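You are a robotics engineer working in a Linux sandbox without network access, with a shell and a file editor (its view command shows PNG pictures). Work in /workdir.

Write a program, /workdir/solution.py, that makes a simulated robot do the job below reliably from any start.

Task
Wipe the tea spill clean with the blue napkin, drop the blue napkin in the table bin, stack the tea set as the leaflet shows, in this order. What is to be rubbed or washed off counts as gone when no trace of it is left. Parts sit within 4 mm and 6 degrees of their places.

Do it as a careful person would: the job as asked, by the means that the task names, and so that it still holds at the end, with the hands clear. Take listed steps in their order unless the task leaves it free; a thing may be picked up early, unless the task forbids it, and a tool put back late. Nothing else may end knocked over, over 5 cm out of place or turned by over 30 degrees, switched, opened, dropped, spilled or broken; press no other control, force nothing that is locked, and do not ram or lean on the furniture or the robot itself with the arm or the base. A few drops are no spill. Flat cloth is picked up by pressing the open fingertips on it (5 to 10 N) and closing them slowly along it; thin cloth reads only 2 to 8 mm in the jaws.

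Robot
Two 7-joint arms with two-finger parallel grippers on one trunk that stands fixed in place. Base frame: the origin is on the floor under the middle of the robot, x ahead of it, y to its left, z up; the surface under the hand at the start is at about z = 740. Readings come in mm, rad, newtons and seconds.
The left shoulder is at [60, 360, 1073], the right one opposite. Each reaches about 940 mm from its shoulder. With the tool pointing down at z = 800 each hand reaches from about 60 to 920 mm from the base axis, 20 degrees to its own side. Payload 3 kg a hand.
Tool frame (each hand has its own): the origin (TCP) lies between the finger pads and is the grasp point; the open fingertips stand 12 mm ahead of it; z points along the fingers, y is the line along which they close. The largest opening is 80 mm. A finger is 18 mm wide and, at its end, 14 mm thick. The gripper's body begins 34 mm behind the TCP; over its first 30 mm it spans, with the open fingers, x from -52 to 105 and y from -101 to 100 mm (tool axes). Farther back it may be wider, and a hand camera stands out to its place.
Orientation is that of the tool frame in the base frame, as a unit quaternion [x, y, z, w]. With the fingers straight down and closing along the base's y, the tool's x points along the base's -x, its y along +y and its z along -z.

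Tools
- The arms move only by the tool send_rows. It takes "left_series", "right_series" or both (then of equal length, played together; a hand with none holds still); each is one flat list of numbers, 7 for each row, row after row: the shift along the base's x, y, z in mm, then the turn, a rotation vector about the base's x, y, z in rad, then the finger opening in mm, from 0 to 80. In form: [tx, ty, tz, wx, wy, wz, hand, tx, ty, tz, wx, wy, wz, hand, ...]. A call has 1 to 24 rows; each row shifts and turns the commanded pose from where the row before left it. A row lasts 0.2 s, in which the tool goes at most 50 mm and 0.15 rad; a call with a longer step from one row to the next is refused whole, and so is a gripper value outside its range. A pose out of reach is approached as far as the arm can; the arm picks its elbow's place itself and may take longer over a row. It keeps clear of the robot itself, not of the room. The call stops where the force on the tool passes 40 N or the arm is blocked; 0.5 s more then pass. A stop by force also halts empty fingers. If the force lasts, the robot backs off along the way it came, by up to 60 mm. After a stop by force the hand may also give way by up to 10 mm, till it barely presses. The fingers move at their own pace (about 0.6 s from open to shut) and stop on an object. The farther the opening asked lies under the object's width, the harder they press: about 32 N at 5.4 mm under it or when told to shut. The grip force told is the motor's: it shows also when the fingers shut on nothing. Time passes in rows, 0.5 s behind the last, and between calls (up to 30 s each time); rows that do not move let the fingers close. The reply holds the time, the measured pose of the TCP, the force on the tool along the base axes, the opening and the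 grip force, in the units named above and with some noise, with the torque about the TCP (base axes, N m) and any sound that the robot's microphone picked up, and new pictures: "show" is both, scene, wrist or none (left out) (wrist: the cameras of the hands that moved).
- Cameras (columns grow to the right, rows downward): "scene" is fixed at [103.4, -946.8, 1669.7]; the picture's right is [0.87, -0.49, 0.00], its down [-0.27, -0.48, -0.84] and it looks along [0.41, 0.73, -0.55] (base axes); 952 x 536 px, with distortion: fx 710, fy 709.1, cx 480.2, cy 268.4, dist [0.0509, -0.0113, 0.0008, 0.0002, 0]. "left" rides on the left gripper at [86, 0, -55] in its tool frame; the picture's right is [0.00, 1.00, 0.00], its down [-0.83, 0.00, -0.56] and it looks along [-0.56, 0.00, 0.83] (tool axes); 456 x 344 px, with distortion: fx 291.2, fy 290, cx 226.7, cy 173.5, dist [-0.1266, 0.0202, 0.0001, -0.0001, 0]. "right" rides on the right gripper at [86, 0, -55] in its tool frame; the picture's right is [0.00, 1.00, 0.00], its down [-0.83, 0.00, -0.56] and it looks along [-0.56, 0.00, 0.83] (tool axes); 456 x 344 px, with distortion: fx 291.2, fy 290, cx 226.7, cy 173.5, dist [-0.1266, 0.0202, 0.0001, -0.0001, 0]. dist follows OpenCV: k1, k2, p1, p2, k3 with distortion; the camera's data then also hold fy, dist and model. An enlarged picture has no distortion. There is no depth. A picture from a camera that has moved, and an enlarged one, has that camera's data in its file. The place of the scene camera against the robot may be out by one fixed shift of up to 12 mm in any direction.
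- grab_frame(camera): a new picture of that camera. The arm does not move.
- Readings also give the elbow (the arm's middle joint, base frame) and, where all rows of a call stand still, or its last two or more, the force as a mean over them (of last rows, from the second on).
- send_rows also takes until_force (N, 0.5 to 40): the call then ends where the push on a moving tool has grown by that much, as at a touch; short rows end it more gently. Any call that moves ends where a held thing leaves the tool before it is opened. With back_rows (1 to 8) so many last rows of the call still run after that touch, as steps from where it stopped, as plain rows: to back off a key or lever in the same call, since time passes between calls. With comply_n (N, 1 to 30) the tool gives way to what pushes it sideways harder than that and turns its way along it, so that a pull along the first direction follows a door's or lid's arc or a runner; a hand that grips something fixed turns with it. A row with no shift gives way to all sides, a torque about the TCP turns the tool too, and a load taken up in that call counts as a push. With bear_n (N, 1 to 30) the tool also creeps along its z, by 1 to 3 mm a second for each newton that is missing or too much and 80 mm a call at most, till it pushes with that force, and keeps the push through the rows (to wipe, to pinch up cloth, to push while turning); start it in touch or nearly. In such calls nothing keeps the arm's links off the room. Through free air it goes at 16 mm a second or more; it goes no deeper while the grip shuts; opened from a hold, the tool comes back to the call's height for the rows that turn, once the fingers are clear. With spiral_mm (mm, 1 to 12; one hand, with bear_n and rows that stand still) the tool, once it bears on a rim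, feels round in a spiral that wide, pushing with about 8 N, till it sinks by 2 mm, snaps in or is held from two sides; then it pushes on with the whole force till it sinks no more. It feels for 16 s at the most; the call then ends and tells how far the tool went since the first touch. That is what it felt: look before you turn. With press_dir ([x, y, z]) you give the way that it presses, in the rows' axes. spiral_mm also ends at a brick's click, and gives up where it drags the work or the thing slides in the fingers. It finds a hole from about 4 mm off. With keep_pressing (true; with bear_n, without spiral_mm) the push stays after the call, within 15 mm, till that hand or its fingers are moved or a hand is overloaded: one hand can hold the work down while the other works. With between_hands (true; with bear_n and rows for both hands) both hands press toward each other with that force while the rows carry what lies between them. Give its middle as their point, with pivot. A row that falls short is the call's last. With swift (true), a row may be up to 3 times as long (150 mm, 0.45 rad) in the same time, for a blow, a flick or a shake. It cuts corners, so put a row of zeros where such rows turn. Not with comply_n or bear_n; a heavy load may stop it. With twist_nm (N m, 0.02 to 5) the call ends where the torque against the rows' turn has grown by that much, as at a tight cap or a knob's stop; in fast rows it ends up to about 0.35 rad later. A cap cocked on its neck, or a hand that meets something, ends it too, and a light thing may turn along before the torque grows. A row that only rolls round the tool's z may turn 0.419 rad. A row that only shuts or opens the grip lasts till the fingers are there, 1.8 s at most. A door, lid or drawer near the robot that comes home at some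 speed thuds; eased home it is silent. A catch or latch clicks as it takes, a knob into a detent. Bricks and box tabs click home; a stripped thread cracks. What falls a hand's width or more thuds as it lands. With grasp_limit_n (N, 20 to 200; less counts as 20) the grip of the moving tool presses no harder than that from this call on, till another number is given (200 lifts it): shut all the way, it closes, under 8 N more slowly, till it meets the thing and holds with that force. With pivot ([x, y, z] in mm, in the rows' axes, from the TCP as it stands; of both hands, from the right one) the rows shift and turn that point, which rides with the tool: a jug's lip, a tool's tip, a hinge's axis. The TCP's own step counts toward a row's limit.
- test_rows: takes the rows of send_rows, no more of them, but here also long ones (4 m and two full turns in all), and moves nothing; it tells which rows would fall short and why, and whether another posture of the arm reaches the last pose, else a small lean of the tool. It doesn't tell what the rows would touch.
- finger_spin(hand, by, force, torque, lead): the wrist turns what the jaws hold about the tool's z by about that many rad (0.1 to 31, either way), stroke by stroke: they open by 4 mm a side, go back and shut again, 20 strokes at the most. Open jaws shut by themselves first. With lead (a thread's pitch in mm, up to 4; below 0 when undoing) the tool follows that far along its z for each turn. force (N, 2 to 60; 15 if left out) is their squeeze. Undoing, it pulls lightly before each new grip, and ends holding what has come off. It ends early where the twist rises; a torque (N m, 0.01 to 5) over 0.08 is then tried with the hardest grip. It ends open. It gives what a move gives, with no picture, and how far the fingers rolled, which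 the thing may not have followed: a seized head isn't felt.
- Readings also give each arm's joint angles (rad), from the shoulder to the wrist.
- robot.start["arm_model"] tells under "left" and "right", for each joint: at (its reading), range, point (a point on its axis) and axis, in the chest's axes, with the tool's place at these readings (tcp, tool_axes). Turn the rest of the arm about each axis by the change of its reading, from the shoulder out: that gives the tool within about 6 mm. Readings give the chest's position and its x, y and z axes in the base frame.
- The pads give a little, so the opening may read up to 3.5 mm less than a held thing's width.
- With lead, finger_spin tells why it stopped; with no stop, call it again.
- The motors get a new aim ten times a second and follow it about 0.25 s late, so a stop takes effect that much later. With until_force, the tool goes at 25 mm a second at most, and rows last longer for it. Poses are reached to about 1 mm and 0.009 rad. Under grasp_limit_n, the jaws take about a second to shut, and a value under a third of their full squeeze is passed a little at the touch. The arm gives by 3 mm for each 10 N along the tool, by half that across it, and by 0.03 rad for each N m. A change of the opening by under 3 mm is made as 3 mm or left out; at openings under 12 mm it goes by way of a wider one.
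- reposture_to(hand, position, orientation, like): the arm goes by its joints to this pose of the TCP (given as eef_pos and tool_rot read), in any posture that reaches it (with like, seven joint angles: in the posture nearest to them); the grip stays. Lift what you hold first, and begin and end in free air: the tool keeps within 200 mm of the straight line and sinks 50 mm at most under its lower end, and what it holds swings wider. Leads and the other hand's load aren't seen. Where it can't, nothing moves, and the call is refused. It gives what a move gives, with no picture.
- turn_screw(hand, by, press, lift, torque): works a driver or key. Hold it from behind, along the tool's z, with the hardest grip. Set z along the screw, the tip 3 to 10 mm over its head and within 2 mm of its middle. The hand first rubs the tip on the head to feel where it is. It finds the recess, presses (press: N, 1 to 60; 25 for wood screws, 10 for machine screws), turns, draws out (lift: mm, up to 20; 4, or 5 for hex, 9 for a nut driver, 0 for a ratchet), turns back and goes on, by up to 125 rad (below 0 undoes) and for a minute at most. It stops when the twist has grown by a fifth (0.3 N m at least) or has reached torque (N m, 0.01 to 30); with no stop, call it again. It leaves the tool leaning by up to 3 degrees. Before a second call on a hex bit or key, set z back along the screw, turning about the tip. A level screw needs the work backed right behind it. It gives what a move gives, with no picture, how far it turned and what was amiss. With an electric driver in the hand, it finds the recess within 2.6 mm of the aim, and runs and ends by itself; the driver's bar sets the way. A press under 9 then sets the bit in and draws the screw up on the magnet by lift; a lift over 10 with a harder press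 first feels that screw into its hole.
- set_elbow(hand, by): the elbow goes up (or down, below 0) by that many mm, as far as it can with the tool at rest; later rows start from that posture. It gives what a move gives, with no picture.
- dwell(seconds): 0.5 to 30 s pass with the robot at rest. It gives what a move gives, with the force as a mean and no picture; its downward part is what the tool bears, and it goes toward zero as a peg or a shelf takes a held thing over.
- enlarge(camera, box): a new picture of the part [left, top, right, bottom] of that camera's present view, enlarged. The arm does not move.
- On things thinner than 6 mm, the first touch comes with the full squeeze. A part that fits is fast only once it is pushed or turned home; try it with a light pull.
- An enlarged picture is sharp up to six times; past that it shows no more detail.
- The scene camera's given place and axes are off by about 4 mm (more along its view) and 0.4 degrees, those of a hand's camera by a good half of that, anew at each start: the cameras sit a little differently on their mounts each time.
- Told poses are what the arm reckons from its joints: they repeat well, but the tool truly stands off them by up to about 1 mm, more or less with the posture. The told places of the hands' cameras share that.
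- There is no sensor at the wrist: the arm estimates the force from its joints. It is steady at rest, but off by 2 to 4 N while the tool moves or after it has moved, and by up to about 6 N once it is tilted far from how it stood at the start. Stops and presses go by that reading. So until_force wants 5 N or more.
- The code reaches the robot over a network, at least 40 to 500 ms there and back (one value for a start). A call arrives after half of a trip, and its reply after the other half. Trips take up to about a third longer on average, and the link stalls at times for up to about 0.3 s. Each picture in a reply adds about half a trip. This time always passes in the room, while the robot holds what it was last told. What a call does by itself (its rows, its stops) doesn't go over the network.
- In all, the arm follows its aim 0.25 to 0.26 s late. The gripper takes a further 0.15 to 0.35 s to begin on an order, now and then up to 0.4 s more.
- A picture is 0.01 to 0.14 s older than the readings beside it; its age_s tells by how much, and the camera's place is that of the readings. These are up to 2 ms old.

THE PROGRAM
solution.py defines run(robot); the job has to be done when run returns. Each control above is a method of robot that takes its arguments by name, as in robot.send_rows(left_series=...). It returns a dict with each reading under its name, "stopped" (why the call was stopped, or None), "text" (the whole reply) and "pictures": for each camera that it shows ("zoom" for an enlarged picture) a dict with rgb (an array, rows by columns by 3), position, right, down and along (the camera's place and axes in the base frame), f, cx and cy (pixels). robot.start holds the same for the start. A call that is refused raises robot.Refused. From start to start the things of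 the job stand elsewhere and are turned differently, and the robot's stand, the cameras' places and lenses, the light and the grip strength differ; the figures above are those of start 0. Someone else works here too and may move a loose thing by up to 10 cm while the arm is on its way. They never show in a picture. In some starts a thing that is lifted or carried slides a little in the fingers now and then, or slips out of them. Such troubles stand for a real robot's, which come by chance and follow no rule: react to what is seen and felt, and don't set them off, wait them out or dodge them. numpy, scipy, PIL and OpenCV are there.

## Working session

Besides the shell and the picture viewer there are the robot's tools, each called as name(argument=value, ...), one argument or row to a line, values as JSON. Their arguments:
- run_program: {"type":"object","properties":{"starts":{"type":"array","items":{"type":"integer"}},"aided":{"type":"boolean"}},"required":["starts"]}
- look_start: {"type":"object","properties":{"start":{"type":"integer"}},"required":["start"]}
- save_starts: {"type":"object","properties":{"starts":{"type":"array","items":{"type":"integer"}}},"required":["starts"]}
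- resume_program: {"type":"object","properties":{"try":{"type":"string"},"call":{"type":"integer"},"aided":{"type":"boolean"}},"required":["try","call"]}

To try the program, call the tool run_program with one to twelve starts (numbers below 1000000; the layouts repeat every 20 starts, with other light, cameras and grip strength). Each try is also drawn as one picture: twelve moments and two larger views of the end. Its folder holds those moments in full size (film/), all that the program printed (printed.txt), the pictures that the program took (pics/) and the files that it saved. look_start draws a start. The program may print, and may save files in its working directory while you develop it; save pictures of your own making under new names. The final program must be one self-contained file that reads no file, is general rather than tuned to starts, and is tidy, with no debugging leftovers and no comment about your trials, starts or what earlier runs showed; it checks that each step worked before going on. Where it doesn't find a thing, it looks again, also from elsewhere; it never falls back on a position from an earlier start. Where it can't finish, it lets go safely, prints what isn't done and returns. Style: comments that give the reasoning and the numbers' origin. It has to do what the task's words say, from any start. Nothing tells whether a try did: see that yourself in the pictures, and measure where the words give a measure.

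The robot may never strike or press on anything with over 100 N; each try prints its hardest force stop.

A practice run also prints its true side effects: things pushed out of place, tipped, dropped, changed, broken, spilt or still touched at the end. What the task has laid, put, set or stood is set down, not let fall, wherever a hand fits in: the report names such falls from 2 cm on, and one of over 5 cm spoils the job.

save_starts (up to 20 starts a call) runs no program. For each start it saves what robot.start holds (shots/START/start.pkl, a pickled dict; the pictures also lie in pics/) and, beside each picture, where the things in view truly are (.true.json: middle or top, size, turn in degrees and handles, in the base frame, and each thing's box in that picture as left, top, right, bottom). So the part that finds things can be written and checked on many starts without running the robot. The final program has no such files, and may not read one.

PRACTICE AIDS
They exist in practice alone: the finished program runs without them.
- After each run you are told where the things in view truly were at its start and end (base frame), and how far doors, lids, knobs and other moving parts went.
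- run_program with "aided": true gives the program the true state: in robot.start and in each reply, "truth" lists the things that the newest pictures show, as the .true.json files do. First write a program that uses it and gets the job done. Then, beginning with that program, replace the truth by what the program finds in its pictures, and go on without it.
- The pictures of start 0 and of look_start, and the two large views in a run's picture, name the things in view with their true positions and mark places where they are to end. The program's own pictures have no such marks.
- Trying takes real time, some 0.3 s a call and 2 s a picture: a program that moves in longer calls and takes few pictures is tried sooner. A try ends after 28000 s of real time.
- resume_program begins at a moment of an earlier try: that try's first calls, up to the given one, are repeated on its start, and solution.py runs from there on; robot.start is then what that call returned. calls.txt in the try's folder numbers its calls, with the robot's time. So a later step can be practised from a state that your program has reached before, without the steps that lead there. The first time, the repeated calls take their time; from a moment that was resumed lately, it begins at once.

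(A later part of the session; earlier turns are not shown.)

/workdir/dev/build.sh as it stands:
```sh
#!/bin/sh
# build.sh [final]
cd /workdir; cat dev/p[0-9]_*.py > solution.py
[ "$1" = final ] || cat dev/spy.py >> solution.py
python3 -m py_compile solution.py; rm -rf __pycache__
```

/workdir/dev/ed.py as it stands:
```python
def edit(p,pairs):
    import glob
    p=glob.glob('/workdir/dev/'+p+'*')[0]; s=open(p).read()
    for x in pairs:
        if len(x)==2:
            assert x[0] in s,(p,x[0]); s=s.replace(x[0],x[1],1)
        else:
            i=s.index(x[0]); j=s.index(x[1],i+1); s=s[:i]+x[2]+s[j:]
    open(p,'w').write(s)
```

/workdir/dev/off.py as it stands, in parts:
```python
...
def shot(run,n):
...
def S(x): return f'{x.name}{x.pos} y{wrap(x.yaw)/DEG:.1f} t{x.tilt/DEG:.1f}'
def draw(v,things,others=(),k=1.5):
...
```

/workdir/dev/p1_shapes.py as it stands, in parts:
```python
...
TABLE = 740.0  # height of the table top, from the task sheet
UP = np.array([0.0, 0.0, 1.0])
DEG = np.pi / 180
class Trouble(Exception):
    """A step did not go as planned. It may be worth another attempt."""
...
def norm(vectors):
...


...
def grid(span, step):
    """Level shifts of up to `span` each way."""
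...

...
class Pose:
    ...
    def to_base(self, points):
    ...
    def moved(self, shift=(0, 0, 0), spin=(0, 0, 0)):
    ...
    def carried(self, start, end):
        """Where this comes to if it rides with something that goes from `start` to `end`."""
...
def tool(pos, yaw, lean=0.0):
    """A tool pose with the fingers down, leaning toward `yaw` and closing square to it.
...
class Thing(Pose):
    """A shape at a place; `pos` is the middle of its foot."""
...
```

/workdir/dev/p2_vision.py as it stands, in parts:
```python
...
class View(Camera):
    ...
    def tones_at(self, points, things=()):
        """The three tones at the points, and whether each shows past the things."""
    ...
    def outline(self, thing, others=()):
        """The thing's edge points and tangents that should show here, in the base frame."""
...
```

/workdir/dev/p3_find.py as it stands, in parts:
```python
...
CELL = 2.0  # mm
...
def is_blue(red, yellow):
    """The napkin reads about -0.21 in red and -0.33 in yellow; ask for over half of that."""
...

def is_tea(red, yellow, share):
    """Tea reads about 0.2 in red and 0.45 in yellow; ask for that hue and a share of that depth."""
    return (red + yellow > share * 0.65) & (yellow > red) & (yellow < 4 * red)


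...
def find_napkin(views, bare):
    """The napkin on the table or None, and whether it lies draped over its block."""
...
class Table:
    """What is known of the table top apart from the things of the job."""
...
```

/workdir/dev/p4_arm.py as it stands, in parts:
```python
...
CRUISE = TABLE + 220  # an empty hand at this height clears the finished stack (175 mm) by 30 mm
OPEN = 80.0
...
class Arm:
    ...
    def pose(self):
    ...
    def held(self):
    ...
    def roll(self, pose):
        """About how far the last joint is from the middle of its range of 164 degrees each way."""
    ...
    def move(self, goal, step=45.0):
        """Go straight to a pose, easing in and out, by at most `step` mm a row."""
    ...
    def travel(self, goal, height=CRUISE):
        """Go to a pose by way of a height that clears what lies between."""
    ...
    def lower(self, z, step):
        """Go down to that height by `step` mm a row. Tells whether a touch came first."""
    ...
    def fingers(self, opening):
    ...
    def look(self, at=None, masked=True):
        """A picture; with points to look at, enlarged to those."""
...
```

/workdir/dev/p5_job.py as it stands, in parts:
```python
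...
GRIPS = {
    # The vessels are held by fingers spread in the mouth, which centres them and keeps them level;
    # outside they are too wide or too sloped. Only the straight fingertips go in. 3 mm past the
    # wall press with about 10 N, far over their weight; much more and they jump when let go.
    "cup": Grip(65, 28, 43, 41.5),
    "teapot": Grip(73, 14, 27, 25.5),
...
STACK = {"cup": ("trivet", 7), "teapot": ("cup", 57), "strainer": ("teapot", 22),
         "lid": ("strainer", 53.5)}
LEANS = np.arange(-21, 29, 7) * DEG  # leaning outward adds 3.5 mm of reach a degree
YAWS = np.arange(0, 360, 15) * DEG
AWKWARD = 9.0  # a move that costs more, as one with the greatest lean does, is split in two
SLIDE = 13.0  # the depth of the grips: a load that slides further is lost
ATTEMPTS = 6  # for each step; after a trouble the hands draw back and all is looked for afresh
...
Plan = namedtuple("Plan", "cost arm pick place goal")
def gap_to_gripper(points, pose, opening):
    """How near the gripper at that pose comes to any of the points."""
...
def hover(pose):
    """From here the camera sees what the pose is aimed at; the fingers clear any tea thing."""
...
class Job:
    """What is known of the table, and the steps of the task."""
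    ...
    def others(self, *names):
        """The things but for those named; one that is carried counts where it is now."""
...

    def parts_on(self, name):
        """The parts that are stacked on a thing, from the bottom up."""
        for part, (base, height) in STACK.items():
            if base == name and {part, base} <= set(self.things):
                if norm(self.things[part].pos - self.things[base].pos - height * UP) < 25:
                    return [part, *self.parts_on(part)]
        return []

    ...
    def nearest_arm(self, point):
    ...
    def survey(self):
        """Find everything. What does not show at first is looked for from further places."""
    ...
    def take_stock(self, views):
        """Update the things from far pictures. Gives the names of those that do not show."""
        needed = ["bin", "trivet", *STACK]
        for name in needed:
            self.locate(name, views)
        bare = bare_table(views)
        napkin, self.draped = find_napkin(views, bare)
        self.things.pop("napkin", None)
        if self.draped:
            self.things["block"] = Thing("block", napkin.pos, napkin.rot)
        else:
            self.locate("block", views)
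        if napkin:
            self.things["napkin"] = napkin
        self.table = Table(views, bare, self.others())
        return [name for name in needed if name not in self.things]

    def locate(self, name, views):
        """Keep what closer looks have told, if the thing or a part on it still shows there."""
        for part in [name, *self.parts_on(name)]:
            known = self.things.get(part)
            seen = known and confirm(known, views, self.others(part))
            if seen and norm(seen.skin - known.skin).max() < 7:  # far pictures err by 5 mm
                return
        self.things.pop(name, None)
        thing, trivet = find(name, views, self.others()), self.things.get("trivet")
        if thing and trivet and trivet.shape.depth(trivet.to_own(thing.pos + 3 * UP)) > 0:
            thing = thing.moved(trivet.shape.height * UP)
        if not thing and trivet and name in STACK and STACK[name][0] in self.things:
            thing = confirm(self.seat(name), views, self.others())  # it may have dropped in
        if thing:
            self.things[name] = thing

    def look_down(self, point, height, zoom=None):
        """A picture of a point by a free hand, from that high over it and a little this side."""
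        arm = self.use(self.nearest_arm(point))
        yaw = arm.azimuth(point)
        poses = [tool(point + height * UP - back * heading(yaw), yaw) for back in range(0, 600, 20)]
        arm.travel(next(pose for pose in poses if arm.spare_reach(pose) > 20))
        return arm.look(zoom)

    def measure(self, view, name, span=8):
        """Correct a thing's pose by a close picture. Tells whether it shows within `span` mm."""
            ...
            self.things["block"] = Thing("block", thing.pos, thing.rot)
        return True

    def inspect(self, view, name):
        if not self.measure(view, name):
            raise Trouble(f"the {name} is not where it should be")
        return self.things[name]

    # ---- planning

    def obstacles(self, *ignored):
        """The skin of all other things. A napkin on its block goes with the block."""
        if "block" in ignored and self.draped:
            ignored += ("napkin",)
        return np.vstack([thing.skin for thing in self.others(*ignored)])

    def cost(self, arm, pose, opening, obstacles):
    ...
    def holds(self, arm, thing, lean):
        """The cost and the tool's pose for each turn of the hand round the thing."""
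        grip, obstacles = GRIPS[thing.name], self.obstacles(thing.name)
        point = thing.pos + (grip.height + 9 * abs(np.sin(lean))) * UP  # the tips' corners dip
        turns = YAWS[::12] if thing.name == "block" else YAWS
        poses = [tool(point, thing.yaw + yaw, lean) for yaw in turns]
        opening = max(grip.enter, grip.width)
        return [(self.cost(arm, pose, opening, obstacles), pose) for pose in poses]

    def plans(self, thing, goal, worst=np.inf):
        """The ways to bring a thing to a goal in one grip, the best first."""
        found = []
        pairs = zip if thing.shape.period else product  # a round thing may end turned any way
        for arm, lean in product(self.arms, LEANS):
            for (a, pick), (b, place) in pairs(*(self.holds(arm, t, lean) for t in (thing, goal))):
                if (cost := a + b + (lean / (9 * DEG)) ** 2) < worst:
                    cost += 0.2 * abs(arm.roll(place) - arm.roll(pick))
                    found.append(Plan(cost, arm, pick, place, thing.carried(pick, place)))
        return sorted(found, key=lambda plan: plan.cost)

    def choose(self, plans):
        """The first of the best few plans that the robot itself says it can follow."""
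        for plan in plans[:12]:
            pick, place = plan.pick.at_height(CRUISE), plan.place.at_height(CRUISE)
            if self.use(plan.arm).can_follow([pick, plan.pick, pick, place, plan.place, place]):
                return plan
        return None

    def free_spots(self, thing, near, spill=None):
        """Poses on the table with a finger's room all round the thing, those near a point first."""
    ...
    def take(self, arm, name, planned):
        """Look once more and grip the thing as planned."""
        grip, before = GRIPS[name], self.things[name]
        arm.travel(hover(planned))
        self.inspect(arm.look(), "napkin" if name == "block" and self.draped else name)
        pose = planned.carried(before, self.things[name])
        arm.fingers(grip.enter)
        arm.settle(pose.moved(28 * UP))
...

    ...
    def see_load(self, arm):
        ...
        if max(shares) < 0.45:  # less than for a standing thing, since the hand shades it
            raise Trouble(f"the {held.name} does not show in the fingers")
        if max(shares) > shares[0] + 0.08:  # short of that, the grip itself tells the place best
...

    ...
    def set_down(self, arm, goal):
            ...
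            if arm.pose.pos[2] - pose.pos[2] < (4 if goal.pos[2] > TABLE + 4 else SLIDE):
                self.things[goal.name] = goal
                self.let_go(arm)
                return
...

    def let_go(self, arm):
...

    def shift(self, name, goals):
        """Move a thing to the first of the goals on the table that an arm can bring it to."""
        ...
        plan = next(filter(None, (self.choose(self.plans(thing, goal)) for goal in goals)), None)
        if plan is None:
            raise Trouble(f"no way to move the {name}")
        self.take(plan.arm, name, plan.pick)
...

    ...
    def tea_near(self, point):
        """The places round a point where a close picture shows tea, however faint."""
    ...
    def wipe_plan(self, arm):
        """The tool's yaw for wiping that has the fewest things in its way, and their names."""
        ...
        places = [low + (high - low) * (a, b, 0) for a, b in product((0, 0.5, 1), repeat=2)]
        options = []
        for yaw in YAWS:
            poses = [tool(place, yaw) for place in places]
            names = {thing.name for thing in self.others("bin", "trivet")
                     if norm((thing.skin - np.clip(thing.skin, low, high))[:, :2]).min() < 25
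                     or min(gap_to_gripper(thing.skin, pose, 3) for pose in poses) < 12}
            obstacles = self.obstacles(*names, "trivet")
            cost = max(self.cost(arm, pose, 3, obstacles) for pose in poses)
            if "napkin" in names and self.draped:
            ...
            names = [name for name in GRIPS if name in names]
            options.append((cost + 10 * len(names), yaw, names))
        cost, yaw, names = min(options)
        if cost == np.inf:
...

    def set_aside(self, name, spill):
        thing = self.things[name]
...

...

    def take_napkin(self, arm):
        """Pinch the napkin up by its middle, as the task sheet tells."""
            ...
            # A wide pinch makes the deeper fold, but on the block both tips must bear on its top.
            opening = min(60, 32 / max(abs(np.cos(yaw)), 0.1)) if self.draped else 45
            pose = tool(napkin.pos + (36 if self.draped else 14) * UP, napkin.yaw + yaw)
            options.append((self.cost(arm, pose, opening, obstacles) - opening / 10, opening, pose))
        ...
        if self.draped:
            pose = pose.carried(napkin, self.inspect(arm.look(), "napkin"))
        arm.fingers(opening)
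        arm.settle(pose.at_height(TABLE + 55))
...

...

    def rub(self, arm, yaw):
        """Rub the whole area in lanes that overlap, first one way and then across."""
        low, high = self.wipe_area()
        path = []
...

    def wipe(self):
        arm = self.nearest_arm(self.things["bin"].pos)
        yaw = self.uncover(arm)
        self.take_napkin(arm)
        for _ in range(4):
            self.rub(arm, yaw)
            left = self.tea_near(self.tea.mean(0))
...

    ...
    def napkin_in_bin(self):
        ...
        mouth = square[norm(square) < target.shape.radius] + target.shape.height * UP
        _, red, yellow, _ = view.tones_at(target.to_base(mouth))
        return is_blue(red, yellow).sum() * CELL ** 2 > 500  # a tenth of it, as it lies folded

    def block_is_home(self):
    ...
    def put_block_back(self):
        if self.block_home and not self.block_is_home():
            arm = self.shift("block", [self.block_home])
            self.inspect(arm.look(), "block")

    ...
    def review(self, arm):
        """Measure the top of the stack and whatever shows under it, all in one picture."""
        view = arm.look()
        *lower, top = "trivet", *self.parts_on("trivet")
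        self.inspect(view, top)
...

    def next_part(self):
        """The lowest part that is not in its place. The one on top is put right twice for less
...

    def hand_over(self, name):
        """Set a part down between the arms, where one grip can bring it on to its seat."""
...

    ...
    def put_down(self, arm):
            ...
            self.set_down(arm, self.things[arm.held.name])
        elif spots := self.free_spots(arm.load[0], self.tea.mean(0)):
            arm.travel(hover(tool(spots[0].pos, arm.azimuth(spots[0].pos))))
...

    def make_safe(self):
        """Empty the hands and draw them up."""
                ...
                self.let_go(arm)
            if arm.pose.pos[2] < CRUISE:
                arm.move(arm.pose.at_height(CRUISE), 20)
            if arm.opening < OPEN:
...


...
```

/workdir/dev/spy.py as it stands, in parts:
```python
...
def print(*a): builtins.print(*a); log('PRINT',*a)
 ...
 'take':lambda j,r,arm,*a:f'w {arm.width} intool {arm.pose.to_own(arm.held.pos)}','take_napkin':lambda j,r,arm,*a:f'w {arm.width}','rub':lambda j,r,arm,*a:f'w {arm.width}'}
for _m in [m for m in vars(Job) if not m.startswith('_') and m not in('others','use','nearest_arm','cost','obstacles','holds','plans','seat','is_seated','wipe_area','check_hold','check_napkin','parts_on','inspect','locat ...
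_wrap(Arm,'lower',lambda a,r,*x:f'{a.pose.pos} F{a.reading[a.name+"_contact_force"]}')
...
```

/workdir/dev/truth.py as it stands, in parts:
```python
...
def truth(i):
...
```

```bash
cd /workdir && grep -n "does not show" -B22 -A45 runs/015_start12/log.txt | cut -c1-210 | head -110
```

```text
12-              teapot[ 739.2 -150.3  740. ] y-146.7 t0.0 true [ 737.3 -152.1] z[740.0, 814.0] yaw -147.0 tilt 0
13-              strainer[ 579.9 -223.9  740. ] y0.0 t0.0 true [ 580. -224.] z[740.0, 802.0] yaw -108.0 tilt 0
14-              lid[636.1  -2.5 740. ] y0.0 t0.0 true [635.  -3.] z[740.0, 773.0] yaw 11.0 tilt 0
15-              block[645.4 315.6 740. ] y-179.5 t0.0
16-              napkin[645.4 315.6 740. ] y-179.5 t0.0 true [645. 315.] z759.0 yaw None tilt None cpu 6.7
17- 24   26.7  wipe
18- 24   26.7   uncover left
19- 24   26.7    set_aside cup [608.4 162.5 740. ]
20- 24   26.7     free_spots cup[608.4 162.5 740. ] y-84.7 t0.0 [608.4 162.5 740. ] [608.4 162.5 740. ]
21- 24   26.7      = [233]  cpu 0.0
22- 24   26.7     shift cup [233]
23- 24   26.7      choose [239]
24- 25   26.7       = cost 0.1 right [608.4 162.5 805. ] y95 l0 -> [ 600. -100.  805.] y95 l0  cpu 0.0
25- 25   26.7      take right cup [608.4 162.5 805. ] y95 l0
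26- 29   41.2       measure #8 cup
27- 29   41.2        = True cup[607.7 162.5 739.5] y-84.7 t0.0 sup 0.87 true [608.5 162.9] z[740.0, 806.0] yaw -85.0 tilt 0 cpu 0.2
28- 32   46.0       lower 804.47 4
29- 33   48.2        = False [608.2 163.4 804.9] F[0.0, -0.2, -1.6] cpu 0.0
30- 34   49.9       =  w 42.3 intool [ 0.6  0.  65.5] cpu 0.2
31- 34   49.9      lift right cup[ 600. -100.  740.] y-84.7 t0.0
32- 35   51.5          . w 42.6 0.0 z 858.6 F [1.9, 0.4, -1.9]
33- 35   51.5       see_load right
34: 36   51.5  PRINT Trying to wipe the spill: the cup does not show in the fingers
35- 36   51.5  make_safe
36- 36   51.5   put_down right
37- 36   51.5    set_down right cup[607.7 162.5 739.5] y-84.7 t0.0
38- 37   53.9        . w 42.6 0.0 z 825.5 F [0.4, -1.1, 0.0]
39- 38   54.9        . w 42.6 0.0 z 825.4 F [1.8, -0.4, -1.0]
40- 38   54.9     lower 813.00 3
41- 39   56.9         . w 42.6 0.0 z 818.8 F [2.4, 0.1, 1.6]
42- 39   56.9      = True [608.7 163.4 818.8] F[2.4, 0.1, 1.6] cpu 0.0
43- 40   58.3        . w 42.6 0.0 z 825.1 F [2.7, 2.1, -2.0]
44- 40   58.3     lower 813.00 3
45- 41   60.1         . w 42.6 0.0 z 818.7 F [1.2, 0.7, -0.9]
46- 41   60.1      = True [607.3 162.3 818.7] F[1.2, 0.7, -0.9] cpu 0.0
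47- 42   61.5        . w 42.6 0.0 z 825.3 F [0.1, 2.0, -0.7]
48- 42   61.5     lower 813.00 3
49- 43   63.4         . w 42.6 0.1 z 819.2 F [0.4, 0.5, 0.0]
50- 43   63.4      = True [608.2 163.5 819.2] F[0.4, 0.5, 0.0] cpu 0.0
51- 44   64.8        . w 42.6 0.2 z 824.8 F [0.1, 1.3, -0.8]
52- 44   64.8   let_go right
53- 48   72.6  survey
54- 64   98.1   take_stock (#10, #11, #12, #13)
55- 64   98.1    = () draped True tea 2pts [642. 170. 740.]..[642. 172. 740.]
56-              bin[830.4 323.3 740. ] y0.0 t0.0 true [831. 321.] z744.0 yaw -1.0 tilt None
57-              trivet[783.8  95.  740. ] y75.8 t0.0 true [785.  93.] z[740.0, 747.0] yaw -105.0 tilt 0
58-              teapot[ 739.2 -150.3  740. ] y-146.7 t0.0 true [ 737.3 -152.1] z[740.0, 814.0] yaw -147.0 tilt 0
59-              strainer[ 579.9 -223.9  740. ] y0.0 t0.0 true [ 580. -224.] z[740.0, 802.0] yaw -108.0 tilt 0
60-              lid[636.1  -2.5 740. ] y0.0 t0.0 true [635.  -3.] z[740.0, 773.0] yaw 11.0 tilt 0
61-              block[645.3 315.6 740. ] y-179.5 t0.0
62-              cup[604.2 201.1 740. ] y-83.7 t0.0 true [604.2 201.9] z[740.0, 806.0] yaw -84.0 tilt 0
63-              napkin[645.3 315.6 740. ] y-179.5 t0.0 true [645. 315.] z759.0 yaw None tilt None cpu 2.6
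64- 64   98.1  wipe
65- 64   98.1   uncover left
66- 64   98.1    tea_near [642. 171. 740.]
67- 64   98.1     look_down [642. 171. 740.] 220 64pts [572. 101. 740.]..[712. 241. 740.]
68- 70  108.9      = #14  cpu 0.1
69- 70  108.9     = 0pts   cpu 0.1
70- 70  108.9    set_aside cup [604.2 201.1 740. ]
71- 70  108.9     free_spots cup[604.2 201.1 740. ] y-83.7 t0.0 [604.2 201.1 740. ] [604.2 201.1 740. ]
72- 70  108.9      = [236]  cpu 0.0
73- 70  108.9     shift cup [236]
74- 70  108.9      choose [214]
75- 71  108.9       = cost 0.1 left [604.2 201.1 805. ] y-69 l0 -> [ 600. -100.  805.] y-69 l0  cpu 0.0
76- 71  108.9      take left cup [604.2 201.1 805. ] y-69 l0
77- 75  116.0       measure #15 cup
78- 75  116.0        = True cup[605.9 202.6 739.2] y-84.0 t0.0 sup 0.78 true [604.2 201.9] z[740.0, 806.0] yaw -84.0 tilt 0 cpu 0.2
79- 78  120.8       lower 804.21 4
```

```bash
cd /workdir && cat > tmp/t2.py <<'E'
exec(open('/workdir/dev/off.py').read())
v=shot('015_start12',9); print(v.truth.get('tea cup'), S(v.held), v.pose.pos)
v8=shot('015_start12',8)
cv2.imwrite('/workdir/tmp/a.png',np.hstack([draw(v8,[v8.things['cup']]),draw(v,[v.held])]))
E
python3 tmp/t2.py; grep -n "" runs/015_start12/calls.txt | sed -n 30,50p | cut -c1-200
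```

```text
{'name': 'tea cup', 'centre': [606.0, 184.0, 774.0], 'size': [116.0, 80.0, 66.0], 'yaw': -85.0, 'tilt': 0, 'foot_top_z': [741.0, 807.0]} cup[607.4 162.6 793.1] y-84.9 t0.1 [607.4 162.9 858.6]
30:30 43.7 s send_rows
31:31 45.1 s send_rows
32:32 46.0 s send_rows
33:33 48.2 s send_rows
34:34 49.9 s send_rows
35:35 51.5 s send_rows
36:36 51.7 s grab_frame
37:37 53.9 s send_rows
38:38 54.9 s send_rows
39:39 56.9 s send_rows
40:40 58.3 s send_rows
41:41 60.1 s send_rows
42:42 61.5 s send_rows
43:43 63.4 s send_rows
44:44 64.8 s send_rows
45:45 66.4 s send_rows
46:46 68.2 s send_rows
47:47 70.4 s send_rows
48:48 72.6 s send_rows
49:49 77.0 s send_rows
50:50 78.0 s send_rows
```

View /workdir/tmp/a.png

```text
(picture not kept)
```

```bash
cd /workdir && cat tmp/t1.py; ls runs | sed 's/_start.*//' | sort | uniq -c | tail -8; for s in 8 11 14; do echo "== $s"; grep -n "hand_over\|= cost\|PRINT" runs/015_start$s/log.txt | cut -c1-160 | head -24; done
```

```text
exec(open('dev/off.py').read())
vs=[shot('011_start14',n) for n in (2,3,6,7)]
j=Job(FakeRobot); print(j.take_stock(vs)); t=time.time(); print(j.take_stock(vs),time.time()-t)
for n in ('cup','block'):
    th=j.things[n]; t=time.time()
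    sp=j.free_spots(th,th.pos,np.array([629,218,740.])); print(n,len(sp),time.time()-t)
    for g in sp[:4]:
        t=time.time(); pl=j.plans(th,g); print(S(g),len(pl),pl and (pl[0].cost,pl[0].arm.name,S(pl[0].goal)),time.time()-t)
for n in STACK:
    t=time.time(); pl=j.plans(j.things[n],j.seat(n)); print(n,len(pl),pl and (pl[0].cost,pl[0].arm.name,S(pl[0].goal),pl[0].pick.tilt/DEG),time.time()-t); j.things[n]=j.seat(n)
     12 008
     10 009
      1 010
      3 011
      6 012
     12 013
     12 014
     12 015
== 8
24: 25   22.4       = cost 0.1 right [604.5  -1.2 805. ] y75 l0 -> [ 580. -220.  805.] y75 l0  cpu 0.0
63: 62   79.9       = cost 1.9 right [645.7 125.7 757. ] y16 l0 -> [620. -40. 757.] y16 l0  cpu 0.0
155:142  228.9  PRINT Trying to put the napkin's block back: can't see the block
173:157  245.3     = cost 1.8 right [619.7 -38.4 757. ] y15 l0 -> [645.7 125.7 757. ] y16 l0  cpu 0.0
187:168  263.2  PRINT Trying to put the napkin's block back: stopped in row 8 (right hand): the held thing left the tool; the commanded pose is now the measured
208:187  289.2     = cost 1.1 right [ 580.  -220.   806.1] y90 l7 -> [801.1 -80.3 813.1] y21 l7  cpu 0.0
248:216  329.0     = cost 1.1 right [ 796.9 -299.9  814.1] y92 l7 -> [803.5 -81.3 878. ] y21 l7  cpu 0.0
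291:244  367.9    hand_over strainer
294:244  367.9     shift strainer <generator object Job.hand_over.<locals>.<genexpr> at 0x7f1c
295:244  367.9  PRINT Trying to stack the tea set: no way to move the strainer
313:261  408.7    hand_over strainer
316:261  408.7     shift strainer <generator object Job.hand_over.<locals>.<genexpr> at 0x7f1c
317:261  408.7  PRINT Trying to stack the tea set: no way to move the strainer
335:277  449.0    hand_over strainer
338:277  449.0     shift strainer <generator object Job.hand_over.<locals>.<genexpr> at 0x7f1c
339:277  449.0  PRINT Trying to stack the tea set: no way to move the strainer
357:293  488.0    hand_over strainer
360:293  488.0     shift strainer <generator object Job.hand_over.<locals>.<genexpr> at 0x7f1c
361:293  488.0  PRINT Trying to stack the tea set: no way to move the strainer
363:295  508.0  PRINT Not done: stack the tea set
== 11
30: 31   33.5       = cost 0.1 left [591.  148.1 805. ] y-46 l0 -> [580. 420. 805.] y-46 l0  cpu 0.0
121:111  181.4     = cost 0.7 left [578.1 413.9 805. ] y-13 l0 -> [786.   96.5 812. ] y-83 l0  cpu 0.0
161:139  219.0    hand_over teapot
164:139  219.0     shift teapot <generator object Job.hand_over.<locals>.<genexpr> at 0x7f43
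166:143  226.0       = cost 0.1 right [ 776.5 -110.7  813. ] y80 l0 -> [600. 100. 813.] y80 l0  cpu 0.0
193:166  261.8     = cost 1.0 left [600. 100. 813.] y-130 l0 -> [785.8  98.4 876.8] y7 l0  cpu 0.0
237:194  304.4    hand_over strainer
240:194  304.4     shift strainer <generator object Job.hand_over.<locals>.<genexpr> at 0x7f43
241:194  304.4  PRINT Trying to stack the tea set: no way to move the strainer
258:209  341.1    hand_over strainer
261:209  341.1     shift strainer <generator object Job.hand_over.<locals>.<genexpr> at 0x7f43
262:209  341.1  PRINT Trying to stack the tea set: no way to move the strainer
279:225  382.0    hand_over strainer
282:225  382.0     shift strainer <generator object Job.hand_over.<locals>.<genexpr> at 0x7f43
283:225  382.0  PRINT Trying to stack the tea set: no way to move the strainer
300:241  421.9    hand_over strainer
303:241  421.9     shift strainer <generator object Job.hand_over.<locals>.<genexpr> at 0x7f43
304:241  421.9  PRINT Trying to stack the tea set: no way to move the strainer
306:243  442.5  PRINT Not done: stack the tea set
== 14
30: 33   54.3       = cost 0.1 right [629.2 112.7 805. ] y74 l0 -> [ 580. -140.  805.] y74 l0  cpu 0.0
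75: 76  133.4       = cost 0.1 left [656.5 271.8 757. ] y-9 l0 -> [620. 360. 757.] y-9 l0  cpu 0.0
167:153  303.7  PRINT Trying to put the napkin's block back: can't see the block
185:170  333.7     = cost 0.1 left [621.8 360.2 757. ] y-10 l0 -> [656.5 271.8 757. ] y-9 l0  cpu 0.0
215:190  371.5     = cost 1.1 left [ 580. -140.  805.] y-166 l0 -> [771.1 133.6 812. ] y19 l0  cpu 0.0
257:222  433.8     = cost 1.2 left [702.7 -55.7 813. ] y-157 l0 -> [774.  132.9 876.2] y18 l0  cpu 0.0
270:233  455.0  PRINT Trying to stack the tea set: the teapot is not where it should be
288:251  493.6     = cost 4.8 left [ 704.6 -136.6  814.1] y158 l-7 -> [773.8 133.1 877.8] y-27 l-7  cpu 0.0
332:280  553.0    hand_over strainer
335:280  553.0     shift strainer <generator object Job.hand_over.<locals>.<genexpr> at 0x7fb4
337:284  561.9       = cost 0.0 right [ 800. -202.  801.] y60 l0 -> [ 580. -100.  801.] y75 l0  cpu 0.0
363:306  605.6     = cost 8.4 left [ 580.  -100.   804.2] y-135 l-21 -> [772.  134.3 890. ] y-132 l-21  cpu 0.0
375:310  613.8   hand_over teapot
378:310  613.8    shift teapot <generator object Job.hand_over.<locals>.<genexpr> at 0x7fb4
380:311  613.8      = cost 0.0 left [772.5 137.3 876.7] y-72 l0 -> [600. 140. 813.] y-72 l0  cpu 0.0
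407:332  653.8     = cost 0.0 left [773.1 132.3 811.9] y-56 l0 -> [771.7 137.1 811.5] y-57 l0  cpu 0.0
419:338  661.9     = cost 0.0 left [600. 140. 813.] y-72 l0 -> [771.7 135.1 876.3] y-72 l0  cpu 0.0
462:366  710.4    hand_over strainer
465:366  710.4     shift strainer <generator object Job.hand_over.<locals>.<genexpr> at 0x7fb4
466:366  710.4  PRINT Trying to stack the tea set: no way to move the strainer
484:381  755.0    hand_over strainer
487:381  755.0     shift strainer <generator object Job.hand_over.<locals>.<genexpr> at 0x7fb4
488:381  755.0  PRINT Trying to stack the tea set: no way to move the strainer
506:397  802.3    hand_over strainer
```

```bash
cd /workdir && sed -n 213,470p runs/015_start14/log.txt | grep "sup 0\|= cost\|truth moved\|PRINT\|= .* \[[0-9.]*, [0-9.]*, [0-9.]*, " | sed 's/ cpu.*//; s/  */ /g; s/ t0.0//; s/\.0\b//g' | cut -c1-150
```

```text
190 371.5 = cost 1.1 left [ 580. -140. 805.] y-166 l0 -> [771.1 133.6 812. ] y19 l0 
195 380.4 = True trivet[773.3 134. 738.9] y3.3 sup 0.84 true [773. 135.] z[740, 747] yaw -87 tilt 0
195 380.4 = cup [83.84, 50.59, 84.25, 71.52]
201 393.6 = True cup[ 579.6 -136.9 739.5] y88.3 sup 0.86 true [ 580.4 -139. ] z[740, 806] yaw 88 tilt 0
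206 403.5 truth moved tea cup [581, -122, 773] -> [580, -118, 773] 90 0
221 433.8 = True cup[774.5 132.1 746.2] y-85.2 sup 0.80 true [774.5 132.9] z[747, 813] yaw -85 tilt 0
221 433.8 = True trivet[773.4 133.9 739. ] y3.4 sup 0.81 true [773. 135.] z[740, 747] yaw -87 tilt 0
221 433.8 = teapot [0.53, 52.83, 84.23, 71.52]
222 433.8 = cost 1.2 left [702.7 -55.7 813. ] y-157 l0 -> [774. 132.9 876.2] y18 l0 
227 442.1 = True cup[774.3 132.3 746.7] y-85.1 sup 0.82 true [774.5 132.9] z[747, 813] yaw -85 tilt 0
227 442.1 = True trivet[773.3 134. 739.2] y3.3 sup 0.83 true [773. 135.] z[740, 747] yaw -87 tilt 0
227 442.1 = teapot [0.51, 52.9, 84.26, 71.52]
231 453.8 truth moved teapot [704, -57, 777] -> [706, -127, 777] 98 0
232 455 truth moved teapot [706, -127, 777] -> [706, -139, 777] 98 0
233 455 = False teapot[702.7 -55.7 740. ] y97.8 sup 0.04 true [ 705.7 -137. ] z[740, 814] yaw 98 tilt 0
233 455 PRINT Trying to stack the tea set: the teapot is not where it should be
248 483.9 = teapot [0.51, 71.41, 84.26, 71.52]
251 493.6 = cost 4.8 left [ 704.6 -136.6 814.1] y158 l-7 -> [773.8 133.1 877.8] y-27 l-7 
255 501.5 = True cup[773.1 132.3 746.9] y-85.6 sup 0.74 true [774.5 132.9] z[747, 813] yaw -85 tilt 0
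255 501.5 = True trivet[772. 134.1 739.4] y3.3 sup 0.85 true [773. 135.] z[740, 747] yaw -87 tilt 0
255 501.5 = teapot [0.55, 71.35, 84.31, 71.52]
261 514.2 = True teapot[ 706.3 -135.1 739.6] y97.9 sup 0.85 true [ 705.7 -137. ] z[740, 814] yaw 98 tilt 0
280 553 = True teapot[772.2 134.8 803.7] y-86.5 sup 0.76 true [773.1 135. ] z[804, 878] yaw -87 tilt 0
280 553 = False cup[773.1 132.3 746.9] y-85.6 sup 0.17 true [773.5 134.9] z[747, 813] yaw -85 tilt 0
280 553 = True trivet[772. 134.3 739.5] y3.3 sup 0.80 true [773. 135.] z[740, 747] yaw -87 tilt 0
280 553 = strainer [0.58, 0.44, 87.04, 71.52]
284 561.9 = cost 0 right [ 800. -202. 801.] y60 l0 -> [ 580. -100. 801.] y75 l0 
288 569.3 = True strainer[ 802.1 -203.3 738.4] y0 sup 0.82 true [ 802. -202.] z[740, 802] yaw -10 tilt 0
302 598.5 = strainer [0.58, 0.44, 78.69, 55.98]
306 605.6 = cost 8.4 left [ 580. -100. 804.2] y-135 l-21 -> [772. 134.3 890. ] y-132 l-21 
310 613.8 = True teapot[772.5 137.3 803.7] y-86.7 sup 0.83 true [773.1 135. ] z[804, 878] yaw -87 tilt 0
310 613.8 = False cup[773.1 132.3 746.9] y-85.6 sup 0.00 true [773.5 134.9] z[747, 813] yaw -85 tilt 0
310 613.8 = True trivet[771.7 137.1 739.5] y3.2 sup 0.81 true [773. 135.] z[740, 747] yaw -87 tilt 0
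310 613.8 = cup [1.26, 1.01, 79.17, 56.37]
310 613.8 = cup [1.26, 1.01, 79.17, 56.37]
311 613.8 = cost 0 left [772.5 137.3 876.7] y-72 l0 -> [600. 140. 813.] y-72 l0 
316 624 = True teapot[772. 135.9 803.6] y-86.8 sup 0.76 true [773.1 135. ] z[804, 878] yaw -87 tilt 0
331 653.8 = cup [1.26, 46.1, 76.22, 56.37]
332 653.8 = cost 0 left [773.1 132.3 811.9] y-56 l0 -> [771.7 137.1 811.5] y-57 l0 
337 661.9 = True cup[772.3 134.9 746.3] y-85.2 sup 0.73 true [773.5 134.9] z[747, 813] yaw -85 tilt 0
337 661.9 = True trivet[771.7 135.1 739. ] y3.4 sup 0.82 true [773. 135.] z[740, 747] yaw -87 tilt 0
337 661.9 = teapot [0.24, 45.77, 75.84, 56.06]
337 661.9 = teapot [0.24, 45.77, 75.84, 56.06]
338 661.9 = cost 0 left [600. 140. 813.] y-72 l0 -> [771.7 135.1 876.3] y-72 l0 
343 670.2 = True cup[771.8 135.2 746.8] y-85.4 sup 0.75 true [773.5 134.9] z[747, 813] yaw -85 tilt 0
343 670.2 = True trivet[771.1 135.4 739.1] y3.3 sup 0.87 true [773. 135.] z[740, 747] yaw -87 tilt 0
343 670.2 = teapot [0.25, 45.68, 75.8, 55.99]
348 678.2 = True teapot[599.5 139.4 739.6] y-86.6 sup 0.81 true [601.1 139. ] z[740, 814] yaw -87 tilt 0
366 710.4 = True teapot[769.4 135.2 803.7] y-86.9 sup 0.75 true [771.1 135. ] z[804, 878] yaw -87 tilt 0
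366 710.4 = False cup[771.8 135.2 746.8] y-85.4 sup 0.19 true [772.2 134.9] z[747, 813] yaw -84 tilt 0
366 710.4 = True trivet[771.5 135.4 739.4] y3.4 sup 0.81 true [773. 135.] z[740, 747] yaw -87 tilt 0
366 710.4 = strainer [0.21, 0.52, 78.65, 56.07]
366 710.4 PRINT Trying to stack the tea set: no way to move the strainer
```

```bash
cd /workdir && cp -r dev dev_bak_015 && cat > tmp/e1.py <<'E'
exec(open('dev/ed.py').read())
edit('p5',[
('AWKWARD = 9.0  # a move that costs more, as one with the greatest lean does, is split in two\n',
 'DETOUR = 6.0  # the cost of splitting a move in two: a little more than leaning by 21 degrees\n'),
# stock
('''        napkin, self.draped = find_napkin(views, bare)
''','''        self.table = Table(''',
'''        self.locate_napkin(views, bare)
'''),
('''    def look_down(self''','''    def locate_napkin(self, views, bare):
        napkin, smooth = find_napkin(views, bare)
        block = self.things.get("block")
        # Fingers that have carried the block leave the napkin creased, but still on it.
        creased = self.draped and napkin and not smooth and norm(napkin.pos - block.pos) < 15
        self.draped = bool(smooth or creased)
        self.things.pop("napkin", None)
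        if napkin:
            self.note(block if creased else napkin)
        if not self.draped:
            self.locate("block", views)

    def look_down(self'''),
('''    def parts_on(self''','''    def note(self, thing):
        """Record where a thing stands. The block and a napkin draped over it go together."""
        self.things[thing.name] = thing
        if self.draped and thing.name in ("block", "napkin"):
            for name in ("block", "napkin"):
                self.things[name] = Thing(name, thing.pos, thing.rot)

    def parts_on(self'''),
('''        self.things[name] = thing
        if name == "napkin":
''','''    # ---- planning''',
'''        self.note(thing)
        return True

    def inspect(self, view, name):
        """The thing as a close picture shows it."""
        if name == "napkin" or name == "block" and self.draped:
            # A creased napkin has no outline to go by, but its middle must be blue all over.
            middle = self.things["napkin"].pos + grid(16, CELL) + (24 if self.draped else 8) * UP
            seen = self.draped and self.measure(view, "napkin") or blue_share(view, middle) > 0.9
        else:
            seen = self.measure(view, name)
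        if not seen:
            raise Trouble(f"the {name} is not where it should be")
        return self.things[name]

'''),
('''        point = thing.pos + (grip.height''','''        # What the thing sits in is shielded from the fingertips by the thing itself.
        obstacles = obstacles[norm((obstacles - thing.pos)[:, :2]) > thing.shape.radius + 4]
        point = thing.pos + (grip.height'''),
('''    def plans(self, thing, goal, worst=np.inf):''','''    def choose(''',
'''    def plans(self, thing, goal, arms):
        """The ways to bring a thing to a goal in one grip, the best first."""
        found = []
        pairs = zip if thing.shape.period else product  # a round thing may end turned any way
        for arm, lean in product(arms, LEANS):
            for (a, pick), (b, place) in pairs(*(self.holds(arm, t, lean) for t in (thing, goal))):
                if (cost := a + b + (lean / (9 * DEG)) ** 2) < np.inf:
                    cost += 0.2 * abs(arm.roll(place) - arm.roll(pick))
                    found.append(Plan(cost, arm, pick, place, thing.carried(pick, place)))
        return sorted(found, key=lambda plan: plan.cost)

'''),
('''        self.inspect(arm.look(), "napkin" if name == "block" and self.draped else name)
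        pose = planned.carried(before, self.things[name])
''','''        pose = planned.carried(before, self.inspect(arm.look(), name))
'''),
('''            raise Trouble(f"the {held.name} does not show in the fingers")''',
'''            if arm.opening:  # spread further, the fingers' width will tell whether it is lost
                arm.fingers(arm.opening + 6)
            raise Trouble(f"the {held.name} does not show in the fingers")'''),
('''                self.things[goal.name] = goal
''','''                self.note(goal)
'''),
('''    def shift(self, name, goals):''','''        if plan is None:''',
'''    def shift(self, name, goals, arms):
        """Move a thing to the first of the goals on the table that an arm can bring it to."""
        choices = (self.choose(self.plans(self.things[name], goal, arms)) for goal in goals)
        plan = next(filter(None, choices), None)
'''),
('''self.others("bin", "trivet")''','''self.others("bin", "trivet", "napkin")'''),
('''            obstacles = self.obstacles(*names, "trivet")
''','''            options.append((cost + 10''',
'''            obstacles = self.obstacles(*names, "trivet", "napkin")
            cost = max(self.cost(arm, pose, 3, obstacles) for pose in poses)
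            names = [name for name in GRIPS if name in names]
'''),
('''    def set_aside(self''','''    def take_napkin(''',
'''    def set_aside(self, name, spill, wiper):
        """The napkin must stay in the wiping arm's reach, so tea things go to the other side."""
        thing = self.things[name]
        if name == "napkin":
            self.take_napkin(wiper)
            self.lay_napkin(wiper, spill)
        elif name == "block":
            self.block_home = self.block_home or thing
            self.shift(name, self.free_spots(thing, thing.pos, spill), [wiper])
        else:
            spots = self.free_spots(thing, thing.pos - (0, 150 * wiper.side, 0), spill)
            self.shift(name, spots, self.arms)

    def uncover(self, arm):
        """Find the whole spill and clear away what stands on or near it."""
        # If no tea shows, something covers it; what has the widest foot is looked under first.
        suspects = ["cup", "block", "teapot"]
        for _ in range(8):
            hint = self.tea if len(self.tea) else self.table.tea
            if len(hint):
                self.tea = np.vstack([self.tea, self.tea_near(hint.mean(0))])
            if "block" not in self.things and "napkin" in self.things:  # it lies askew on the block
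                self.set_aside("napkin", self.things["napkin"].pos, arm)
            elif len(self.tea):
                names = self.wipe_plan(arm)[1]
                if not names:
                    return
                self.set_aside(names[0], self.tea.mean(0), arm)
            elif suspects:
                name = suspects.pop(0)
                if name in self.things:
                    self.set_aside(name, self.things[name].pos, arm)
            self.survey()
        raise Trouble("can't lay the spill bare")

'''),
('''            opening = min(60, 32 / max(abs(np.cos(yaw)), 0.1)) if self.draped else 45
''','''            opening = min(60, 32 / max(abs(np.cos(yaw)), 0.1)) if self.draped else 45
'''),
('''        if self.draped:
            pose = pose.carried(napkin, self.inspect(arm.look(), "napkin"))
''','''        pose = pose.carried(napkin, self.inspect(arm.look(), "napkin"))
'''),
('''    def rub(self, arm, yaw):
        """Rub the whole area in lanes that overlap, first one way and then across."""
''','''    def lay_napkin(self, arm, spill):
        """Lay the napkin on a free part of the table, from where the hand can take it again."""
        obstacles = self.obstacles()
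        for spot, yaw in product(self.free_spots(arm.load[0], spill, spill), YAWS[::3]):
            pose = tool(spot.pos + 14 * UP, yaw)
            if self.cost(arm, pose, OPEN, obstacles) < 3:
                arm.travel(hover(pose))
                arm.lower(TABLE + 25, 4)
                self.let_go(arm)
                return
        raise Trouble("there is no room to lay the napkin down")

    def rub(self, arm):
        """Rub the whole area in lanes that overlap, first one way and then across."""
        yaw, names = self.wipe_plan(arm)
        if names:
            raise Trouble(f"the {names[0]} stands too near the tea")
'''),
('''        yaw = self.uncover(arm)
''','''        self.uncover(arm)
'''),
('self.rub(arm, yaw)','self.rub(arm)'),
('''        _, red, yellow, _ = view.tones_at(target.to_base(mouth))
        return is_blue(red, yellow).sum() * CELL ** 2 > 500  # a tenth of it, as it lies folded
''','''        blue = blue_share(view, target.to_base(mouth)) * len(mouth) * CELL ** 2
        return blue > 500  # mm2: a tenth of the napkin, as it lies folded
'''),
('self.shift("block", [self.block_home])','self.shift("block", [self.block_home], self.arms)'),
('''        view = arm.look()
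        *lower, top''','''    def next_part(''',
'''        view, before = arm.look(), dict(self.things)
        *lower, top = "trivet", *self.parts_on("trivet")
        self.inspect(view, top)
        hidden = [name for name in reversed(lower) if not self.measure(view, name, 4)]
        if "trivet" in hidden and len(view.outline(before["trivet"], self.others())[0]) > 80:
            raise Trouble("the trivet is not where it should be")  # a third of it ought to show
        # Each posture of the arm sees things a little shifted. What is hidden shifts with the rest.
        lowest = next(name for name in [*lower, top] if name not in hidden)
        for name in hidden:
            self.note(before[name].moved(self.things[lowest].pos - before[lowest].pos))

'''),
('''    def hand_over(self, name):''','''        if plan is None:
            self.hand_over''',
'''    def ways_to_seat(self, thing):
        """The plans for a part that are less awkward than changing the grip on the way."""
        seat = self.seat(thing.name)
        least = min((plan.cost for plan in self.plans(seat, seat, self.arms)), default=0)
        return [plan for plan in self.plans(thing, seat, self.arms) if plan.cost < least + DETOUR]

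    def hand_over(self, name):
        """Set a part down between the arms, where one grip can bring it on to its seat."""
        spots = self.free_spots(self.things[name], (600, 0, TABLE))[:20]
        goals = (spot.moved(spin=spin * UP) for spot, spin in product(spots, (0, 1.5, -1.5)))
        self.shift(name, filter(self.ways_to_seat, goals), self.arms)

    def stack_part(self, name):
        plan = self.choose(self.ways_to_seat(self.things[name]))
'''),
('''        elif spots := self.free_spots(arm.load[0]''','''    def make_safe(''',
'''        else:
            self.lay_napkin(arm, self.tea.mean(0) if len(self.tea) else arm.load[0].pos)

'''),
('''            if arm.pose.pos[2] < CRUISE:
                arm.move(''','''            if arm.opening == 0:  # where the block has slipped out, the napkin may be left in them
                arm.fingers(GRIPS["lid"].enter)
            if arm.pose.pos[2] < CRUISE:
                arm.move('''),
])
edit('p3',[('''def is_tea(''','''def blue_share(view, points):
    """The share of the points in view that look like the napkin."""
    _, red, yellow, shown = view.tones_at(points)
    return (shown & is_blue(red, yellow)).sum() / max(shown.sum(), 1)


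def is_tea(''')])
s=open('dev/spy.py').read().replace("'misfit','clearance')","'misfit','clearance','note','ways_to_seat','locate_napkin')"); open('dev/spy.py','w').write(s)
E
python3 tmp/e1.py && dev/build.sh && ls runs | grep "^01[1-5]" | tr '\n' ' '
```

```text
011_start1 011_start10 011_start14 012_start1 012_start10 012_start12 012_start5 012_start6 012_start7 013_start0 013_start1 013_start10 013_start14 013_start2 013_start3 013_start4 013_start5 013_start6 013_start7 013_start8 013_start9 014_start0 014_start1 014_start10 014_start11 014_start2 014_start3 014_start4 014_start5 014_start6 014_start7 014_start8 014_start9 015_start10 015_start11 015_start12 015_start13 015_start14 015_start15 015_start16 015_start17 015_start18 015_start19 015_start8 015_start9 
```

```bash
cd /workdir && cat > tmp/e1.py <<'E'
exec(open('dev/ed.py').read())
edit('p5',[
('''        options = []
        for yaw in YAWS:
            poses = [tool(place''','''        cost, yaw, names = min(options)''',
'''        # Where the block is not known, the napkin that hides it stands in for it.
        loose = [name for name in [*GRIPS, "napkin"] if name in self.things][:len(GRIPS)]
        options = []
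        for yaw in YAWS:
            poses, names = [tool(place, yaw) for place in places], []
            for name in loose:
                skin = self.things[name].skin
                if (norm((skin - np.clip(skin, low, high))[:, :2]).min() < 25
                        or min(gap_to_gripper(skin, pose, 3) for pose in poses) < 12):
                    names.append(name)
            obstacles = self.obstacles(*names, "trivet", "napkin")
            cost = max(self.cost(arm, pose, 3, obstacles) for pose in poses)
            options.append((cost + 10 * len(names), yaw, names))
'''),
('''            if "block" not in self.things and "napkin" in self.things:''','''            self.survey()
        raise Trouble("can't lay''',
'''            if len(self.tea):
                names = self.wipe_plan(arm)[1]
                if not names:
                    return
                self.set_aside(names[0], self.tea.mean(0), arm)
            elif suspects := [name for name in suspects if name in self.things]:
                name = suspects.pop(0)
                self.set_aside(name, self.things[name].pos, arm)
'''),
('suspects = ["cup", "block", "teapot"]','suspects = ["cup", "block", "napkin", "teapot"]'),
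('''            opening = min(60, 32 / max(abs(np.cos(yaw)), 0.1)) if self.draped else 45
''','''            opening = min(60, 32 / max(abs(np.cos(yaw)), 0.1)) if self.draped else 36
'''),
])
E
python3 tmp/e1.py && dev/build.sh && cat > tmp/t3.py <<'E'
exec(open('dev/off.py').read())
for s in map(int,sys.argv[1:]):
    run=f'015_start{s}' if s>=8 else f'014_start{s}'
    vs=[shot(run,n) for n in (2,3,6,7)]
    j=Job(FakeRobot); m=j.take_stock(vs); out=[f'{s} {m} tea {len(j.table.tea)}']
    arm=j.nearest_arm(j.things['bin'].pos)
    if len(j.table.tea):
        j.tea=j.table.tea; out.append(str(j.wipe_plan(arm)[1]))
    for n in STACK:
        t=time.time(); pl=j.ways_to_seat(j.things[n]); al=j.plans(j.things[n],j.seat(n),j.arms)
        out.append(f"{n} {'' if pl else 'HAND'} "+(f'{al[0].cost:.1f} {al[0].arm.name[0]} l{al[0].pick.tilt/DEG:.0f}' if al else 'none')); j.things[n]=j.seat(n)
    print(' | '.join(out),f'{time.time()-t:.1f}s',flush=True)
E
(python3 tmp/t3.py 0 1 2 3 4 5 6 7 8 9 > tmp/o1 &  python3 tmp/t3.py 10 11 12 13 14 15 16 17 18 19 > tmp/o2; wait); cat tmp/o1 tmp/o2
```

```text
10 [] tea 129 | [] | cup  0.9 l l0 | teapot HAND 7.0 l l21 | strainer  2.1 l l0 | lid  1.0 l l7 0.5s
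11 [] tea 117 | ['cup'] | cup  0.8 l l0 | teapot HAND 13.7 r l28 | strainer  2.7 l l7 | lid  0.5 l l0 0.8s
12 [] tea 0 | cup  0.5 l l0 | teapot HAND 7.1 l l21 | strainer  2.7 l l7 | lid  0.4 l l0 0.9s
13 [] tea 0 | cup  2.3 r l7 | teapot  2.1 r l7 | strainer  4.3 r l7 | lid  2.0 r l7 0.6s
14 [] tea 18 | ['cup', 'block'] | cup  1.5 l l0 | teapot  1.2 l l0 | strainer HAND 12.5 r l28 | lid  0.0 l l0 0.9s
15 [] tea 158 | [] | cup  1.0 r l0 | teapot  1.5 r l0 | strainer  2.6 r l0 | lid  0.6 r l0 0.5s
16 [] tea 134 | ['cup', 'block'] | cup  1.2 r l0 | teapot  0.5 r l0 | strainer  2.1 r l0 | lid  0.1 r l0 1.2s
17 [] tea 0 | cup  0.0 l l0 | teapot HAND none | strainer  3.6 l l7 | lid  0.0 l l0 0.7s
18 [] tea 136 | [] | cup  1.7 l l7 | teapot  1.9 r l7 | strainer  2.7 r l7 | lid  0.6 r l7 1.0s
19 [] tea 151 | ['cup', 'block'] | cup  1.0 r l0 | teapot  0.9 r l0 | strainer  2.1 r l0 | lid  0.0 r l0 1.1sTraceback (most recent call last):
  File "/workdir/tmp/t3.py", line 4, in <module>
    vs=[shot(run,n) for n in (2,3,6,7)]
        ~~~~^^^^^^^
  File "<string>", line 20, in shot
FileNotFoundError: [Errno 2] No such file or directory: '/workdir/runs/014_start0/shot003.pkl'
```

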